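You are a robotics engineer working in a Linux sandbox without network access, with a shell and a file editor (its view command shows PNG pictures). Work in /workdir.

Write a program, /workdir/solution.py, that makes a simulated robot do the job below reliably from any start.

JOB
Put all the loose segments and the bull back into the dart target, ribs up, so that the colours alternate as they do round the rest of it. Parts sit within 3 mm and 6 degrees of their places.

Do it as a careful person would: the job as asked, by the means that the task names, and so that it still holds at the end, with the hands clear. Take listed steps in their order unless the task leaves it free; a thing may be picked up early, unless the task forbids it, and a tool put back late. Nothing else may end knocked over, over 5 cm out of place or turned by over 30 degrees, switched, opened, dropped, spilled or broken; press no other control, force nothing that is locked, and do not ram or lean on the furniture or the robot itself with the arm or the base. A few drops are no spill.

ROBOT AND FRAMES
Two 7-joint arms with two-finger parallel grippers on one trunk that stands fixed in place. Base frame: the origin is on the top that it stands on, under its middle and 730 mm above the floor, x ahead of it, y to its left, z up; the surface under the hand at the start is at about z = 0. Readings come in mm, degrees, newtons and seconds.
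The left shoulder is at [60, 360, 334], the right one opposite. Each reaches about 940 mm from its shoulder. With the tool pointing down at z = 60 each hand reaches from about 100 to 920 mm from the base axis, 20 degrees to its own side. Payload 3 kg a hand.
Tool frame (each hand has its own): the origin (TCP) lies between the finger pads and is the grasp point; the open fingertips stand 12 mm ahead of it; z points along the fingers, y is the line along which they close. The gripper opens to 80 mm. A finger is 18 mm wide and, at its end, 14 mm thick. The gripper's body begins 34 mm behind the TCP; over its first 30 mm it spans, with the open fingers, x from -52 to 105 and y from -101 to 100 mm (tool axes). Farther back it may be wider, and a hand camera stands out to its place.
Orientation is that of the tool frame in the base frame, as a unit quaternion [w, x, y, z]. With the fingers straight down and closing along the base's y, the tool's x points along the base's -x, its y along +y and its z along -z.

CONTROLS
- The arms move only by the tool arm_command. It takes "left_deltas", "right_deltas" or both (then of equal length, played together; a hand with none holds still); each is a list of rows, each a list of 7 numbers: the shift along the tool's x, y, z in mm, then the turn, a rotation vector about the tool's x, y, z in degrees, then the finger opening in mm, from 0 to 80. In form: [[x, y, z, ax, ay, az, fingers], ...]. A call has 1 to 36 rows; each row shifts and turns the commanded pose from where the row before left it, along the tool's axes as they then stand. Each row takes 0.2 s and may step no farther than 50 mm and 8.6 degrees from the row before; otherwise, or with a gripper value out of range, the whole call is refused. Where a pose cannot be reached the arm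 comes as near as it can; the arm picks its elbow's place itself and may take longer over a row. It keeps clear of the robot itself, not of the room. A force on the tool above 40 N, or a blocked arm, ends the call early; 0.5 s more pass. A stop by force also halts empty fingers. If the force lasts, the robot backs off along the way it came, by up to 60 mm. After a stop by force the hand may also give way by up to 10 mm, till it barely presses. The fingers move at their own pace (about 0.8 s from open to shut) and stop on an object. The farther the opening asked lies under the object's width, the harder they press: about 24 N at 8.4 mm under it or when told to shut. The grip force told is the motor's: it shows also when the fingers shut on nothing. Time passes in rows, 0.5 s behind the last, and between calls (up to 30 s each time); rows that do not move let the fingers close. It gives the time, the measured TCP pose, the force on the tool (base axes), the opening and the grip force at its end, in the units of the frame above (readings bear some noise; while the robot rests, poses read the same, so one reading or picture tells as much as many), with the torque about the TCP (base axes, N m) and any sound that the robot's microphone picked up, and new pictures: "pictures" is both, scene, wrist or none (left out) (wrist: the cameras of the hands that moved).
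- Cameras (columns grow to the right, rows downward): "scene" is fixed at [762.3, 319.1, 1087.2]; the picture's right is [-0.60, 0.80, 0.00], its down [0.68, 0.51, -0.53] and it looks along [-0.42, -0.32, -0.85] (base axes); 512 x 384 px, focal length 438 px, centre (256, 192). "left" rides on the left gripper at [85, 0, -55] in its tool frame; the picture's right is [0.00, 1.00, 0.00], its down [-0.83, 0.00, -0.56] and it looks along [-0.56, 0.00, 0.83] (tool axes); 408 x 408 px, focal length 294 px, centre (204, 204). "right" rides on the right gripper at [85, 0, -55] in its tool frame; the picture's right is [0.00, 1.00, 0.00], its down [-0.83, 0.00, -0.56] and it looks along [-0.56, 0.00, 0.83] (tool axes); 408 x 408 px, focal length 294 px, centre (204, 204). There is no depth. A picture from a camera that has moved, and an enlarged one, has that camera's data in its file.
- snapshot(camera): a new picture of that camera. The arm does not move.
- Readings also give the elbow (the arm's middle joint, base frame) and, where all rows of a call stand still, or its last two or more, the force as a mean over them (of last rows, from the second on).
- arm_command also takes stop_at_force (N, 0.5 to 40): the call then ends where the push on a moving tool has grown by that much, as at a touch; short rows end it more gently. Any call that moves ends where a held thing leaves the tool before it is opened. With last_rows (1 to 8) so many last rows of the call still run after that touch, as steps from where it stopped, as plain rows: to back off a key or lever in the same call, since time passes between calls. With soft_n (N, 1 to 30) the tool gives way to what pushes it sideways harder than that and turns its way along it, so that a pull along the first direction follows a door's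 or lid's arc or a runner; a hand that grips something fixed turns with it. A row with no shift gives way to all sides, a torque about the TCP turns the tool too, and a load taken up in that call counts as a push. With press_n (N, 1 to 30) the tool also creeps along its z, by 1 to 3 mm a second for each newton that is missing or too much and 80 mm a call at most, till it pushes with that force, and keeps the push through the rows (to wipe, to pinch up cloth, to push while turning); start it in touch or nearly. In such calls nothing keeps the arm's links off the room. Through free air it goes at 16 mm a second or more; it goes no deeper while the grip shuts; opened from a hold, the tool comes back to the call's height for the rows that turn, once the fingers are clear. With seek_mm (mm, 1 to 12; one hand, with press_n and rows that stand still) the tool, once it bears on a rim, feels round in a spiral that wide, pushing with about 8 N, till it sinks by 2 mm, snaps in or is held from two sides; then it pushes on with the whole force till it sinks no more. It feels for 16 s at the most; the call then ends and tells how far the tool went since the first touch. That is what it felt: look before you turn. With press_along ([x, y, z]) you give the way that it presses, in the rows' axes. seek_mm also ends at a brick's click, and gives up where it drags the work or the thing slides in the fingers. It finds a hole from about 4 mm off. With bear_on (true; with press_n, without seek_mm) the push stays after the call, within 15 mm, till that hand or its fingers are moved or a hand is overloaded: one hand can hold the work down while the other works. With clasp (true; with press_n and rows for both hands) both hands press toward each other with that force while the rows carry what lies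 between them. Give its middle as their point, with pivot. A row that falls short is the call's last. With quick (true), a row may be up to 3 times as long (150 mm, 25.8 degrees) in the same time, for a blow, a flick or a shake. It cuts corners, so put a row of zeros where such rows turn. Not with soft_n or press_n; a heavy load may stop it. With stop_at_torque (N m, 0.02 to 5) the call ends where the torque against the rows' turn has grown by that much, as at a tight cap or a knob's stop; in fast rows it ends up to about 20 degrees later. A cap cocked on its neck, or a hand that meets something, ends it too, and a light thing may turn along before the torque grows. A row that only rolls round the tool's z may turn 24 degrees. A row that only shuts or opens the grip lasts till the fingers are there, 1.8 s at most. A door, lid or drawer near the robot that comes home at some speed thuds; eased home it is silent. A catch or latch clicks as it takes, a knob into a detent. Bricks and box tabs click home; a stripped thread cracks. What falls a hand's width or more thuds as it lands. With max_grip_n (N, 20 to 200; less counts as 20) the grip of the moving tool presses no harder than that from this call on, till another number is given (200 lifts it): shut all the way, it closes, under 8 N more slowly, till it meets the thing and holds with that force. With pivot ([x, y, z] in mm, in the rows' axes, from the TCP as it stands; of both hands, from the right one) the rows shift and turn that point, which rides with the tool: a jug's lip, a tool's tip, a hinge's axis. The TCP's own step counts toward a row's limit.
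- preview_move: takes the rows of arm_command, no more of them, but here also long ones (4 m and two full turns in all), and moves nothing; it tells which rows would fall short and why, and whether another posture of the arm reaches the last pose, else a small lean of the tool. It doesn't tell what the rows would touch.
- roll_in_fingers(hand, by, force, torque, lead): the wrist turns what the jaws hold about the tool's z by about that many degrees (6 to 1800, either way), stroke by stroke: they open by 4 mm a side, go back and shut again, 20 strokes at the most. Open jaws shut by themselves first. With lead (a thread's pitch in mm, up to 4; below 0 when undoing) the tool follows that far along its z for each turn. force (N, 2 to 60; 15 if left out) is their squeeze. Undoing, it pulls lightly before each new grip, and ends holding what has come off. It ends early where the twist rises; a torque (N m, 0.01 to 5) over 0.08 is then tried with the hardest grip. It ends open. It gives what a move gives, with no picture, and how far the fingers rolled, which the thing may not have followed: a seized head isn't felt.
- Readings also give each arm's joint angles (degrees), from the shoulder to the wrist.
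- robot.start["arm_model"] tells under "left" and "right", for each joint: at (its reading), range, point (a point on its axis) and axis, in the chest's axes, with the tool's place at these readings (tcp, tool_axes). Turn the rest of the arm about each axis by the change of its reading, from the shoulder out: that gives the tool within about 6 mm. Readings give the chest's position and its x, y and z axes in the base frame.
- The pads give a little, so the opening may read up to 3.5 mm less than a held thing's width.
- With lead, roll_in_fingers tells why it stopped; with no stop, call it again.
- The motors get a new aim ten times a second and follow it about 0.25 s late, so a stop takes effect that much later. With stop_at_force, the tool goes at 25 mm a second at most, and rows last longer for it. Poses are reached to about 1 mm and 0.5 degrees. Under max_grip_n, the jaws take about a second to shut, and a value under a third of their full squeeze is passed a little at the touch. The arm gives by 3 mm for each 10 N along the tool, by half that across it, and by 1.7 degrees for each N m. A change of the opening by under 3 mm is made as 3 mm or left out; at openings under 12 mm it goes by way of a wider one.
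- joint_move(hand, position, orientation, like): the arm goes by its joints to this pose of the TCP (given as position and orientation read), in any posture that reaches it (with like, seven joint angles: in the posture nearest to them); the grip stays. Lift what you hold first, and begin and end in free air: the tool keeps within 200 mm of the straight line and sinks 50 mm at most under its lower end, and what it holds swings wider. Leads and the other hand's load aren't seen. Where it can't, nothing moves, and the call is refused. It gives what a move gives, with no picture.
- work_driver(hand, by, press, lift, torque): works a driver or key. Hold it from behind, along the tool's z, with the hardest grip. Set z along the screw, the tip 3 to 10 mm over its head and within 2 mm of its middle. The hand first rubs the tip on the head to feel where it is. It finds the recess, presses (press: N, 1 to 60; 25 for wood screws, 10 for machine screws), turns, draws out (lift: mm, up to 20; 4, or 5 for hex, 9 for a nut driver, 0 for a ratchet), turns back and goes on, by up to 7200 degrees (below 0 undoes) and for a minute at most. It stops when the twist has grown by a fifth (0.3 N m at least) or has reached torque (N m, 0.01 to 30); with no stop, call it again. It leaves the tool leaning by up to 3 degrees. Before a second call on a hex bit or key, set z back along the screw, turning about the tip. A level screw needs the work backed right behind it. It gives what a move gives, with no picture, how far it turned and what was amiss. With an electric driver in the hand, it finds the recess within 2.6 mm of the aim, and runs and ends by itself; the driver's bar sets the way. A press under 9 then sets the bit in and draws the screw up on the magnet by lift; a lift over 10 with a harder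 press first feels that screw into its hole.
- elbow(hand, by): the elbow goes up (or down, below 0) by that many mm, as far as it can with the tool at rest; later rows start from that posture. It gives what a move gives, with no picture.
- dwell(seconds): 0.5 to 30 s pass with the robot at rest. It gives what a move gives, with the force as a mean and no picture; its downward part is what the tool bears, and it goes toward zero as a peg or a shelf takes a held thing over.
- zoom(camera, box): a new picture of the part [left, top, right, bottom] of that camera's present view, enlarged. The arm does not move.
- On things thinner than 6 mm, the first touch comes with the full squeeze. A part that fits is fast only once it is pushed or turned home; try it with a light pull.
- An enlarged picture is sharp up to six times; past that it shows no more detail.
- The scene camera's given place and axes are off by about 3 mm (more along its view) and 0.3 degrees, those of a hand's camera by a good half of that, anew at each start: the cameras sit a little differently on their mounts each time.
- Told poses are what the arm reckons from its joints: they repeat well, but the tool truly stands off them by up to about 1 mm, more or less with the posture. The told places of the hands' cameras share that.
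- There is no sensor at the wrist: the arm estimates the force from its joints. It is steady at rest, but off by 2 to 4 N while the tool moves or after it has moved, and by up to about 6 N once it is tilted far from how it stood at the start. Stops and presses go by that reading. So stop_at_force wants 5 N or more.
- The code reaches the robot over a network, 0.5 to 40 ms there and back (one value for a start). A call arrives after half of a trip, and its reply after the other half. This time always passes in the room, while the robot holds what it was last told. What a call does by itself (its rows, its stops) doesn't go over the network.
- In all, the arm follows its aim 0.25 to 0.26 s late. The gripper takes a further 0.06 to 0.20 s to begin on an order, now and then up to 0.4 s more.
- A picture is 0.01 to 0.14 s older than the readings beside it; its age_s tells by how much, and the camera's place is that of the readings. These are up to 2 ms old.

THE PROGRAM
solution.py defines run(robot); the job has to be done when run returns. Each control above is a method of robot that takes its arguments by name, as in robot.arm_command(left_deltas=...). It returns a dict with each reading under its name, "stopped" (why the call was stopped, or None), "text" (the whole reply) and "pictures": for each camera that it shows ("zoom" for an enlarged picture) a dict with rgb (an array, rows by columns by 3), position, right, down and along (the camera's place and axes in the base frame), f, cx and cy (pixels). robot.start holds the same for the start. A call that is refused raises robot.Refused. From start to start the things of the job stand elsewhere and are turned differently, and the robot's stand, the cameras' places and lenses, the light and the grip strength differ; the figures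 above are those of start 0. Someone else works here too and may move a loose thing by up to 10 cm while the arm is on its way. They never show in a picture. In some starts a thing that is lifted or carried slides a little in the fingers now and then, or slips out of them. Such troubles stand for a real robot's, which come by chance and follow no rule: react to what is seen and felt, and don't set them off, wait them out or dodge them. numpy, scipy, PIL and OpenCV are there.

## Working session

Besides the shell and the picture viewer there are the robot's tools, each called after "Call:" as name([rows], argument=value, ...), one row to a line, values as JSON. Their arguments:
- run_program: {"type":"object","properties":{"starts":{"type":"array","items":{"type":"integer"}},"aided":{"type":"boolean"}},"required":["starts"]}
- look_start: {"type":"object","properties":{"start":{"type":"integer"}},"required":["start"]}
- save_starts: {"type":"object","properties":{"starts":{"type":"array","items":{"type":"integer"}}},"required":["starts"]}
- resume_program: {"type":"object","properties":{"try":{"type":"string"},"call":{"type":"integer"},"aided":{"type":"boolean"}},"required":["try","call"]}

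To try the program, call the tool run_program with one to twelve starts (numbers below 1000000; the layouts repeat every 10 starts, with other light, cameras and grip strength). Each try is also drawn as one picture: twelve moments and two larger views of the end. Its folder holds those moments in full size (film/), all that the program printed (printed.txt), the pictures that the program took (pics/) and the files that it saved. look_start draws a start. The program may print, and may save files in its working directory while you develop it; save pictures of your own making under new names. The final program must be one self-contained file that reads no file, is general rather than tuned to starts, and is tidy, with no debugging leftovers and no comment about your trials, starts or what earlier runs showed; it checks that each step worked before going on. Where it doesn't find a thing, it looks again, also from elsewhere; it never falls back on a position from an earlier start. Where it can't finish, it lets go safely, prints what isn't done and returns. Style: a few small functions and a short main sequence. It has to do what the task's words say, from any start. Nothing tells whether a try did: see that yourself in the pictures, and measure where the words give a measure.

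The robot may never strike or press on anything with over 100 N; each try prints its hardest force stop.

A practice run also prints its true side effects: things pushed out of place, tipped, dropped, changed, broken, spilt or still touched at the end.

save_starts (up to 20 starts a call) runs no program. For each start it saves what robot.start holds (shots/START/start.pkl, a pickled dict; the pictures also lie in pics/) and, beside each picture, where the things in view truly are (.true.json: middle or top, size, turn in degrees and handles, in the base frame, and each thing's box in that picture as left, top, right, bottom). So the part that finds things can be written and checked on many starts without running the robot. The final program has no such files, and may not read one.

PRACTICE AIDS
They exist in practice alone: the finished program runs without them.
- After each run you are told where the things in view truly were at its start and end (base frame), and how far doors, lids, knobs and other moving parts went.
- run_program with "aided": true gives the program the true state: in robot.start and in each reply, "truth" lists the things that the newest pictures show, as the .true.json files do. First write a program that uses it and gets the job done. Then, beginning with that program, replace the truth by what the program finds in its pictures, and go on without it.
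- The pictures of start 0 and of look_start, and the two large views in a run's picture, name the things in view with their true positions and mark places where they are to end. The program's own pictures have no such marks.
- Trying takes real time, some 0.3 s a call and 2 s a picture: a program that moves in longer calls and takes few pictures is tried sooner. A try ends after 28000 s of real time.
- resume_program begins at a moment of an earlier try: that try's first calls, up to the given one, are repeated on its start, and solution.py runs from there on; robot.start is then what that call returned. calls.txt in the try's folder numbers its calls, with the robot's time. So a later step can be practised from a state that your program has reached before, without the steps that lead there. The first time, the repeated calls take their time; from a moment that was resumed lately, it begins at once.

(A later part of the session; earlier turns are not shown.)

View /workdir/pics/a.png

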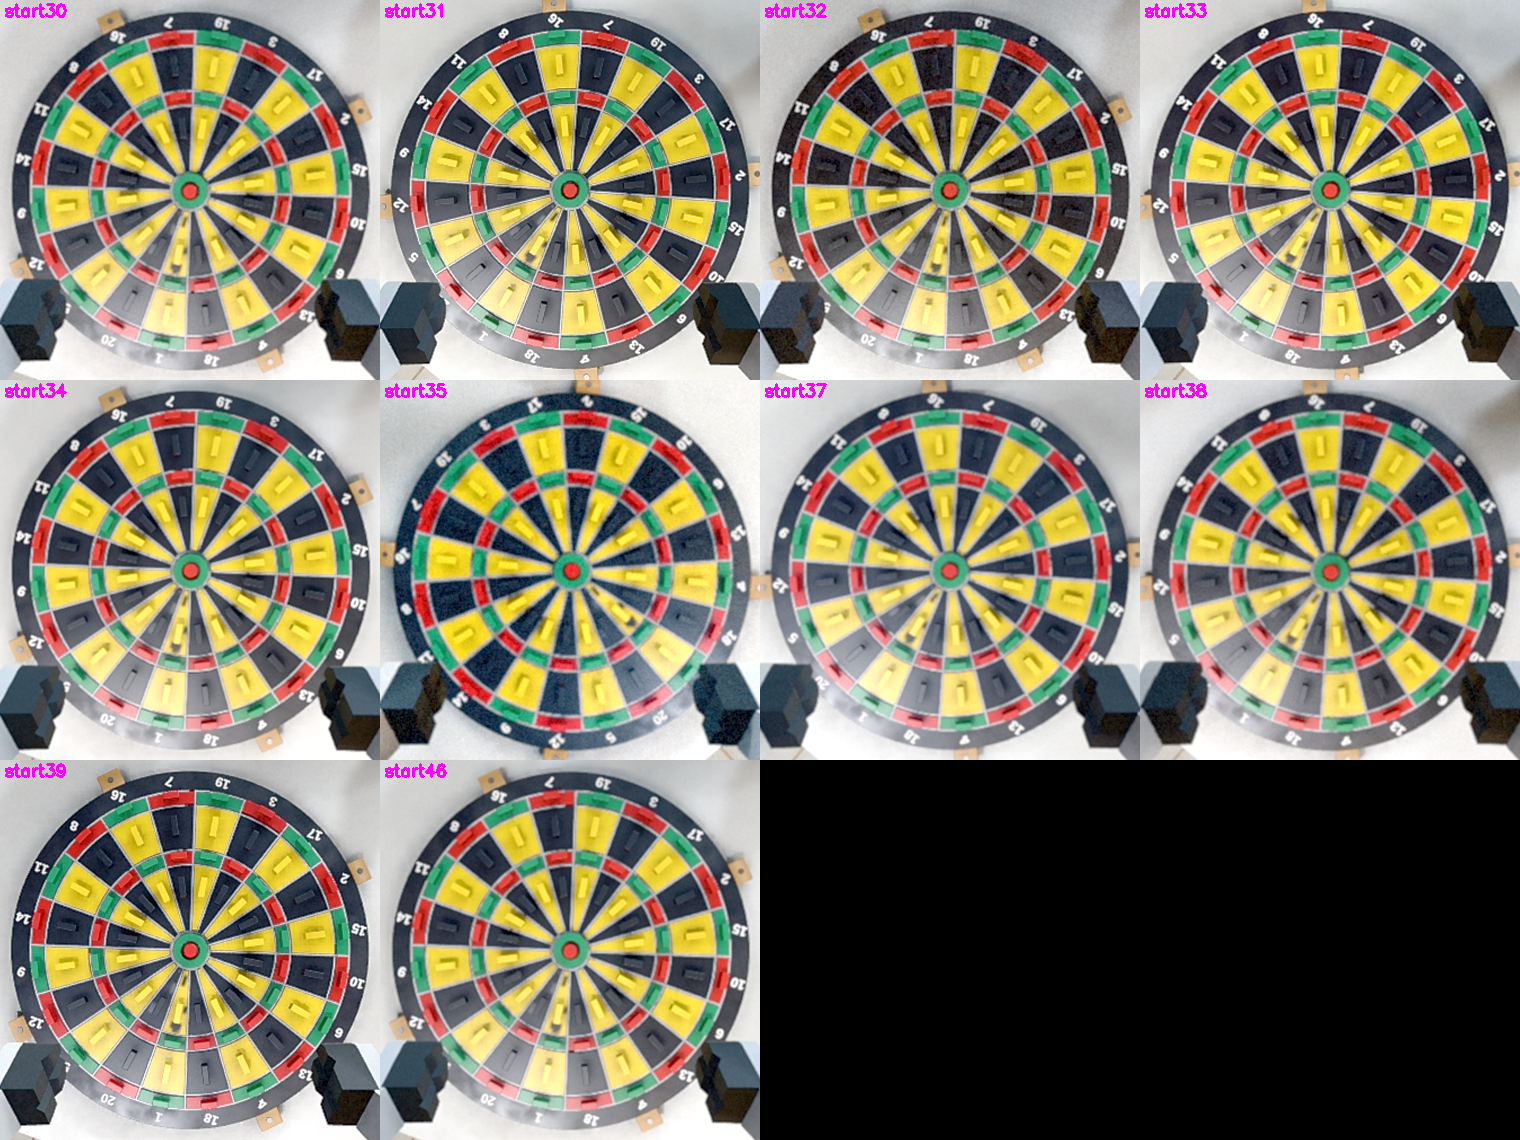

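```bash
cd /workdir && ls && cat build.sh && wc -l src/* && ls dev runs | head -150
```

```text
build.sh
dev
lib0.py
lib1.py
mont.py
montage.py
pics
runs
shots
solution.py
src
start0
#!/bin/bash
cd /workdir; if [ "$1" = final ]; then cat src/*.py > solution.py; else cat src/*.py dev/debug.py > solution.py; echo "$1" >> solution.py; fi; python -c "import ast;ast.parse(open('/workdir/solution.py').read())"; wc -l solution.py
   83 src/a_base.py
  117 src/b_chain.py
  183 src/c_arm.py
  193 src/d_shapes.py
  353 src/e_vision.py
  159 src/f_plan.py
  288 src/g_job.py
 1376 total
dev:
boardfit.py
boardfit2.py
coarse.py
common.py
crops.py
debug.py
digest.py
finals.py
footfit.py
held.pkl
heldtest.py
inspects.pkl
kin.py
loc.py
locshow.py
loctest.py
mkheld.py
overlay.py
pads.py
pads2.py
plan.py
pockets.py
pole.py
pole2.py
probe.py
reach.py
reach2.py
scenes.pkl
scenes.py
shape.py
show.py
src_v1
src_v2
survey.py
t.py
tight.py

runs:
002_start1
003_start0
004_start0
005_start1
006_start0
007_start0
008_start0
009_start0
010_start0
011_start10
011_start11
011_start12
011_start13
011_start14
011_start15
011_start16
011_start17
011_start18
011_start19
012_start0
013_start0
014_start1
014_start2
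014_start3
014_start4
014_start5
015_start0
016_start0
017_start22
017_start27
017_start28
017_start29
018_start22
018_start27
019_start20
019_start21
019_start23
019_start24
019_start25
019_start28
019_start29
020_start20
020_start21
021_start26
022_start26
022_start28
023_start28
024_start26
025_start28
025_start36
026_start30
026_start31
026_start32
026_start33
026_start34
026_start35
026_start37
026_start38
026_start39
026_start46
```

```bash
cd /workdir && cp -r src dev/src_v3 && cat src/a_* src/b_* src/c_*
```

```text
"""Puts the loose segments and the bull back into the dart target.

Lengths are in mm and angles in degrees. A pose is a 4 x 4 matrix, in the base frame unless said otherwise.
"""
from contextlib import suppress
from copy import copy
from dataclasses import dataclass, field

import cv2
import numpy as np
from numpy.linalg import inv, norm
from scipy.signal import fftconvolve
from scipy.spatial.transform import Rotation

RANDOM = np.random.default_rng(0)


# ---------------------------------------------------------------- poses

def shift(x=0.0, y=0.0, z=0.0):
    pose = np.tile(np.eye(4), (*np.broadcast(x, y, z).shape, 1, 1))
    pose[..., 0, 3], pose[..., 1, 3], pose[..., 2, 3] = x, y, z
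    return pose


def turn(x=0.0, y=0.0, z=0.0):
    """The pose that turns by this rotation vector."""
    vectors = np.stack(np.broadcast_arrays(x, y, z), -1).astype(float)
    pose = shift(0 * vectors[..., 0])
    turns = Rotation.from_rotvec(vectors.reshape(-1, 3), degrees=True)
    pose[..., :3, :3] = turns.as_matrix().reshape(*vectors.shape, 3)
    return pose


def turn_of(pose):
    return Rotation.from_matrix(pose[..., :3, :3]).as_rotvec(degrees=True)


def heading(pose):
    return np.degrees(np.arctan2(pose[..., 1, 0], pose[..., 0, 0]))


def standing(x, y, z, yaw):
    return shift(x, y, z) @ turn(z=yaw)


def pointing_down(yaw, lean):
    """A tool that points down, with its camera toward yaw, and leans its fingers that way."""
    return turn(z=yaw) @ turn(x=180) @ turn(y=lean)


def moved(pose, points):
    return points @ np.swapaxes(pose[..., :3, :3], -1, -2) + pose[..., None, :3, 3]


def unit(vectors):
    return vectors / (norm(vectors, axis=-1, keepdims=True) + 1e-12)


def angle(a, b):
    return np.degrees(np.arccos(np.clip((unit(a) * unit(b)).sum(-1), -1, 1)))


def apart(a, b):
    """The level distance between two poses."""
    return norm(a[:2, 3] - b[:2, 3])


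def swept(profile, half_width, step):
    """Points on the surface that a line through these (x, z) covers as it goes along y."""
    line = np.vstack([np.linspace(a, b, int(norm(np.subtract(b, a)) / step) + 2) for a, b in zip(profile, profile[1:])])
    across = np.linspace(-half_width, half_width, int(2 * half_width / step) + 2)
    return np.array([(x, y, z) for x, z in np.unique(line, axis=0) for y in across])


def gap(a, b):
    """The least distance between two sets of balls (x, y, z, radius)."""
    b = np.swapaxes(b, -1, -2)
    p, q = a[..., :3], b[..., :3, :]
    squares = (p * p).sum(-1, keepdims=True) + (q * q).sum(-2, keepdims=True) - 2 * p @ q
    return (np.sqrt(abs(squares)) - a[..., 3:] - b[..., 3:, :]).min((-1, -2))


# ---------------------------------------------------------------- the robot's shape

# Balls (x, y, z, radius) round a hand in the tool's frame, round the left arm's foot, and round the pole between the arms.
HAND = np.array([(0, y, z, 29) for y in (-75, -38, 0, 38, 75) for z in (-60, -88)] + [(0, y, -50, 17) for y in (-84, 84)]
                + [(x, y, z, 4) for x, z in ((-48, -49), (-48, -72), (101, -66), (101, -85)) for y in (-11, 11)]
                + [(80, 0, -70, 18), (50, 0, -75, 14), (-32, 0, -60, 18)]
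                + [(0, y, -125, 28) for y in (-68, 68)] + [(0, 0, -z, 48) for z in (120, 160, 200, 245)], float)
FOOT = np.array([(x, -6, z, 62) for x in (4.5, -65) for z in range(15, 150, 26)]
                + [(0, 0, z, 57) for z in (185, 230, 280, 334)], float)
POLE = np.array([(0, 0, 15, 70), (0, 0, 45, 68)] + [(x, 0, 105, 33) for x in (-80, -45, -10, 25, 60)]
                + [(16 - 0.2 * z, 0, z, 23) for z in range(150, 900, 30)], float)
FROM_ARMS, FROM_POLE, RESERVE = 41, 9, 2           # the robot keeps about so far from itself, less a reserve
ROOM = np.array([(-330, -830), (900, 900)])      # the arms keep between these corners
# Points on the side of the gripper's body and camera that may come near the table, and round the shut fingers.
UNDERSIDE = np.vstack([swept([(-24, -62), (-24, -36), (24, -36), (24, -62)], 100, 14), swept([(-52, -70), (-52, -45)], 14, 10),
                       swept([(45, -62), (75, -58), (95, -48.5), (105, -62), (105, -80)], 14, 7)])
FINGERS = np.array([(x, y, z) for x in (-9, 0, 9) for y in (-14, -7, -0.1, 0.1, 7, 14) for z in (12, 0, -12, -24)])
CAMERA, SIGHT = np.array([85, 0, -55]), unit(np.array([-0.56, 0, 0.83]))


def finger_points(opening):
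    return FINGERS + np.multiply.outer(opening, np.sign(FINGERS) * [0, 0.5, 0])


def hand_balls(tools, opening):
    """The balls round the fingertips and the hand at these poses of the tool."""
    opening = np.broadcast_to(opening, len(tools))[:, None, None]
    tips = np.array([(0, -6, 5, 9), (0, 6, 5, 9)]) + opening * [(0, -0.5, 0, 0), (0, 0.5, 0, 0)]
    balls = np.concatenate([tips, np.tile(HAND, (len(tools), 1, 1))], 1)
    return np.concatenate([moved(tools, balls[..., :3]), balls[..., 3:]], 2)


def crowding(room):
    return (np.clip(25 - room, 0, None) / 12) ** 2 + 3 * np.clip(-room, 0, None)


class Chain:
    """An arm's kinematics, and its shape as balls. Joint angles come in rows, one for each posture."""

    def __init__(self, start, name):
        model, chest = start["arm_model"][name], np.array(start["chest position"])
        self.at, self.limits = np.array(model["at"]), np.array(model["range"]).T
        self.limits[0, 3] = 30                     # the elbow is straight there
        self.points, self.axes = np.array(model["point"]) + chest, unit(np.array(model["axis"]))
        self.tool = shift(*(model["tcp"] + chest))
        self.tool[:3, :3] = Rotation.from_matrix(np.transpose(model["tool_axes"])).as_matrix()
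        self.shoulder, self.mirror = self.points[0], self.axes[0, 2]
        self.foot = FOOT * [1, np.sign(self.shoulder[1]), 1, 1] + [*self.shoulder[:2], 0, 0]

    def forward(self, q):
        """The tool's poses, and each joint's point and axis."""
        angles = np.radians(np.atleast_2d(q) - self.at)[..., None, None]
        cross = np.cross(np.eye(3), self.axes[:, None])
        steps = np.tile(np.eye(4), (len(angles), 7, 1, 1))
        steps[..., :3, :3] += np.sin(angles) * cross + (1 - np.cos(angles)) * (cross @ cross)
        steps[..., :3, 3:] = (np.eye(3) - steps[..., :3, :3]) @ self.points[..., None]
        for joint in range(1, 7):
            steps[:, joint] = steps[:, joint - 1] @ steps[:, joint]
        axes = (steps[..., :3, :3] @ self.axes[..., None])[..., 0]
        return steps[:, -1] @ self.tool, moved(steps, self.points[:, None])[:, :, 0], axes

    def inverse(self, poses, q):
        """The postures near q that reach the poses, and whether they do."""
        for _ in range(25):
            tool, points, axes = self.forward(q)
            miss = np.c_[(poses - tool)[..., :3, 3] / 300, np.radians(turn_of(poses @ inv(tool)))]
            rates = np.concatenate([np.cross(axes, tool[:, None, :3, 3] - points) / 300, axes], 2)
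            square = np.swapaxes(rates, 1, 2) @ rates + 1e-3 * np.eye(6)
            step = np.degrees(rates @ np.linalg.solve(square, miss[..., None]))[..., 0]
            q = np.clip(q + step / np.maximum(1, abs(step).max(1, keepdims=True) / 25), *self.limits)
            if abs(step).max() < 0.01:
                break
        return q, norm(miss, axis=1) < 0.003

    def guesses(self, poses, swing):
        """Rough postures for the poses, with the elbow swung out by that much."""
        wrist = poses[:, :3, 3] - 240 * poses[:, :3, 2] - self.shoulder
        q = np.tile([0.0, 10, swing, 130, 0, 40, 0], (len(poses), 1))
        q[:, 0] = self.mirror * np.degrees(np.arctan2(wrist[:, 1], wrist[:, 0])) - swing
        tool, _, axes = self.forward(q)
        roll, middle = np.sign(axes[:, 6, 2]) * (heading(poses) - heading(tool)), self.limits[:, 6].mean()
        q[:, 6] = (roll - middle + 180) % 360 - 180 + middle
        return q

    def balls(self, q, opening):
        """The balls round the upper arm, the elbow and forearm, the wrist, and the hand."""
        tool, points, axes = self.forward(q)
        shoulder, upper, elbow, wrist = np.swapaxes(points[:, 1:5], 0, 1)
        ahead, side = axes[:, 4] * self.mirror, axes[:, 5] * self.mirror
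        links = ([(shoulder + k * axes[:, 1], 58) for k in (-72, 72)]
                 + [(shoulder + k * (upper - shoulder), 58) for k in (0.2, 0.4, 0.6)],
                 [(shoulder + 0.8 * (upper - shoulder), 58)] + [(elbow + k * axes[:, 3], 58) for k in (-55, 55)]
                 + [(wrist - back * ahead + out * side, radius) for back, out, radius in
                    ((330, 0, 58), (270, 0, 58), (215, 20, 50), (160, 60, 36), (110, 75, 34), (60, 80, 38))],
                 [(wrist + 78 * side, 52), (wrist, 54)])
        links = [np.stack([np.c_[at, np.full(len(at), radius)] for at, radius in link], 1) for link in links]
        return *links, hand_balls(tool, opening)

    def clearance(self, q, opening, other):
        """The room to spare from the arm itself, the other arm's balls, the pole and the surroundings."""
        upper, fore, wrist, hand = self.balls(q, opening)
        far = np.concatenate([wrist, hand], 1)
        outer = np.concatenate([fore, far], 1)
        whole = np.concatenate([upper, outer], 1)
        inside = np.minimum(whole[..., :2] - ROOM[0], ROOM[1] - whole[..., :2]) - whole[..., 3:]
        return np.min([gap(whole, other) - FROM_ARMS, gap(outer, self.foot) - FROM_ARMS, gap(whole, POLE) - FROM_POLE,
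                       gap(far, upper) - FROM_ARMS, gap(hand[:, :-4], fore) - 10, inside.min((1, 2)),
                       (fore[..., 2] - fore[..., 3]).min(1) - 60, (wrist[..., 2] - wrist[..., 3]).min(1) - 60], 0)

    def strain(self, q, opening, other):
        """How awkward the postures are; infinite where they are of no use."""
        slack = np.minimum(q - self.limits[0], self.limits[1] - q)
        room = self.clearance(q, opening, other)
        strain = crowding(slack).sum(1) + crowding(room) + ((q[:, [2, 4]] / 70) ** 2).sum(1)
        return np.where((slack.min(1) > 5.5) & (room > -RESERVE), strain, np.inf)


# ---------------------------------------------------------------- moving an arm

PARKED = np.array([28.0, -55, -45, 135, -35, 90, 20])
OVER_ALL = 46                                      # nothing on the table or the board stands as high as this


class Trouble(Exception):
    """A step didn't work."""


class Arm(Chain):
    """An arm of the robot. `aim` is its commanded pose, `pose` the measured one."""

    def __init__(self, robot, name):
        super().__init__(robot.start, name)
        self.robot, self.name, self.other = robot, name, None
        self.opening, self.load, self.mounts = 80, np.empty((0, 3)), []
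        self.note(robot.start)
        self.aim = self.pose

    def note(self, reply):
        self.q, self.width = np.array(reply[self.name + "_joint angles"]), reply[self.name + "_grip_width"]
        self.pose = shift(*reply[self.name + "_position"])
        self.pose[:3, :3] = Rotation.from_quat(np.roll(reply[self.name + "_orientation"], -1)).as_matrix()

    def call(self, control, goal, **arguments):
        """Runs a control and tells whether the tool got to the goal."""
        try:
            reply = getattr(self.robot, control)(**arguments)
        except self.robot.Refused as refusal:
            raise Trouble(f"{control} was refused: {refusal}") from None
        self.note(reply)
        miss = inv(goal) @ self.pose
        arrived = not reply["stopped"] and norm(miss[:3, 3]) < 3 and norm(turn_of(miss)) < 2
        self.aim = goal if arrived else self.pose
        if len(self.load) and self.width < 4:
            raise Trouble("the part slipped out")
        return arrived

    def slide(self, goal, opening=None, step=25, **options):
        """Moves the tool along a straight line."""
        self.opening = self.opening if opening is None else opening
        way = inv(self.aim) @ goal
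        count = min(36, int(max(norm(way[:3, 3]) / step, norm(turn_of(way)) / 6)) + 1)
        poses = [shift(*k * way[:3, 3]) @ turn(*k * turn_of(way)) for k in np.linspace(0, 1, count + 1)]
        steps = inv(poses[:-1]) @ poses[1:]
        rows = np.c_[steps[:, :3, 3], turn_of(steps), np.full(count, self.opening)].tolist()
        return self.call("arm_command", goal, **{self.name + "_deltas": rows}, **options)

    def touch(self, goal):
        """Moves slowly, and no farther than to a touch. The force is noisy, so a stop has to come twice to count."""
        for _ in range(5):
            before = self.pose
            arrived = self.slide(goal, step=3, stop_at_force=5)
            if arrived or norm((self.pose - before)[:3, 3]) < 1.5:
                break
        return arrived

    def seek(self):
        """Presses downward and feels round till what the fingers hold sinks."""
        self.call("arm_command", self.aim, **{self.name + "_deltas": [[0] * 6 + [self.opening]] * 3}, press_n=6,
                  seek_mm=4, press_along=(-self.pose[2, :3]).tolist())
        self.aim = self.pose

    def grip(self, opening):
        if opening != self.opening:
            self.slide(self.aim, opening)

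    def release(self, rise):
        self.load = self.load[:0]
        self.grip(min(80, max(self.width + 7, 14)))
        self.slide(shift(z=rise) @ self.pose)

    def body(self, q):
        return np.vstack([link[0] for link in self.balls(q, 80)] + [self.foot])

    def lowest(self, tools):
        """The height of the lowest point of the hand and its load at these poses."""
        return moved(tools, np.vstack([UNDERSIDE, finger_points(self.opening), self.load]))[..., 2].min(-1)

    def postures(self, poses, opening=80, lift=0):
        """For each pose the least strain to work there, and the posture for it `lift` higher up."""
        other, count, swings = self.other.body(PARKED), len(poses), (0, -45, 45, -90, 90)
        q = np.vstack([self.guesses(poses, swing) for swing in swings])
        strain, poses, opening = np.zeros(len(q)), np.tile(poses, (len(swings), 1, 1)), np.resize(opening, len(q))
        for height in sorted({0, lift}):
            alive = np.isfinite(strain)
            if alive.any():
                q[alive], reached = self.inverse(shift(z=height) @ poses[alive], q[alive])
                worst = np.maximum(strain[alive], self.strain(q[alive], opening[alive], other))
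                strain[alive] = np.where(reached, worst, np.inf)
        best = strain.reshape(-1, count).argmin(0) * count + np.arange(count)
        return strain[best], q[best]

    def levelled(self, q, ends, shares, rise=0):
        """The postures near q whose tool has the height and lean that lie at these shares between two poses."""
        tool = self.forward(q)[0]
        wanted = ends[0, 2] + shares[:, None] * (ends[1, 2] - ends[0, 2])
        up = unit(wanted[:, :3])
        turns = unit(np.cross(up, tool[:, 2, :3])) * angle(up, tool[:, 2, :3])[:, None]
        tool[:, :3, :3] = tool[:, :3, :3] @ Rotation.from_rotvec(turns, degrees=True).as_matrix()
        tool[:, 2, 3] = wanted[:, 3] + rise
        return self.inverse(tool, q)[0]

    def leg(self, start, end):
        """Postures that lead from one posture to another without touching anything, or None."""
        ends, other = self.forward([start, end])[0], self.other.body(self.other.q)
        low = self.lowest(ends).min()
        floor = min(low - 3, (low + OVER_ALL) / 2)
        least = min(0, self.clearance([start, end], self.opening, other).min() - 1)
        for count in (1, 2, 3, 5):
            shares = np.linspace(0, 1, count + 1)
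            stops = self.levelled(start + shares[:, None] * (end - start), ends, shares)
            stops[0], stops[-1] = start, end
            q = np.vstack([np.linspace(a, b, int(abs(b - a).max() / 4) + 3) for a, b in zip(stops, stops[1:])])
            tool = self.forward(q)[0]
            leaning = angle(tool[:, None, 2, :3], ends[:, 2, :3]).sum(1)
            steady = tool[:, 2, 3].max() < ends[:, 2, 3].max() + 15 and leaning.max() < leaning[0] + 16
            if (self.lowest(tool).min() > floor and (steady or not len(self.load))
                    and self.clearance(q, self.opening, other).min() > least):
                return list(stops[1:])
        return None

    def route(self, goal):
        """The direct way to a posture or, failing that, one by way of a posture farther and farther off it."""
        direct, ends = self.leg(self.q, goal), self.forward([self.q, goal])[0]
        if direct:
            return direct
        for spread in np.linspace(8, 60, 120):
            middle = np.clip((self.q + goal) / 2 + RANDOM.normal(0, spread, (1, 7)), *self.limits)
            middle = self.levelled(middle, ends, np.array([0.5]), RANDOM.uniform(0, 4 * spread))
            if np.isfinite(self.strain(middle, self.opening, self.other.body(self.other.q))[0]):
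                first = self.leg(self.q, middle[0])
                second = first and self.leg(middle[0], goal)
                if second:
                    return first + second
        raise Trouble(f"the {self.name} arm finds no clear way")

    def travel(self, q, pose=None):
        """Goes to a posture by the joints, after parking the other arm. Short stages keep to the way that was checked."""
        if q is not PARKED:
            self.other.park()
        stops = [self.q] + self.route(q)
        for stop in np.vstack([np.linspace(a, b, int(abs(b - a)[:6].max() / 35) + 2)[1:] for a, b in zip(stops, stops[1:])]):
            goal = pose if pose is not None and np.array_equal(stop, q) else self.forward(stop)[0][0]
            if not self.call("joint_move", goal, hand=self.name, position=goal[:3, 3].tolist(), like=stop.tolist(),
                             orientation=np.roll(Rotation.from_matrix(goal[:3, :3]).as_quat(), 1).tolist()):
                raise Trouble(f"the {self.name} arm was stopped on its way")

    def park(self):
        if abs(self.q - PARKED).max() > 8:
            self.travel(PARKED)

    def view(self):
        """A picture by the hand's camera, whose true place on the hand is told by where it sees the finger pads."""
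        view = View(self.robot.snapshot(camera=self.name)["pictures"][self.name])
        if self.width > 79.5:
            pads, found = fit(view, lambda *_: PADS, self.pose, (3, 3, 3, 0.2, 0.2, 0.2), 4, signed=True)
            if found > 0.7 or not self.mounts:
                self.mounts.append(inv(pads) @ view.camera)
        if self.mounts:
            view.place(self.pose @ np.median(self.mounts, 0))
        view.hide_fingers(self.pose, self.width)
        return view

    def peer(self, point, offset):
        """Takes a picture of a point from about that far off it."""
        poses = np.array([pointing_down(yaw, lean) for yaw in range(0, 360, 20) for lean in range(-6, 75, 10)])
        poses = shift(*point) @ poses @ shift(*-(CAMERA + norm(offset) * SIGHT))
        askew = angle(poses[:, :3, :3] @ SIGHT, -np.array(offset))
        fitting = (askew < 22) & (self.lowest(poses) > OVER_ALL + 30)
        poses = poses[fitting]
        strain, q = self.postures(poses)
        best = np.argmin(strain + askew[fitting] / 6)
        if not np.isfinite(strain[best]):
            raise Trouble(f"the {self.name} camera can't get there")
        self.travel(q[best], poses[best])
        self.grip(80)
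        view = self.view()
        view.hide_balls(np.vstack([self.foot, self.other.foot, POLE]))
        return view
```

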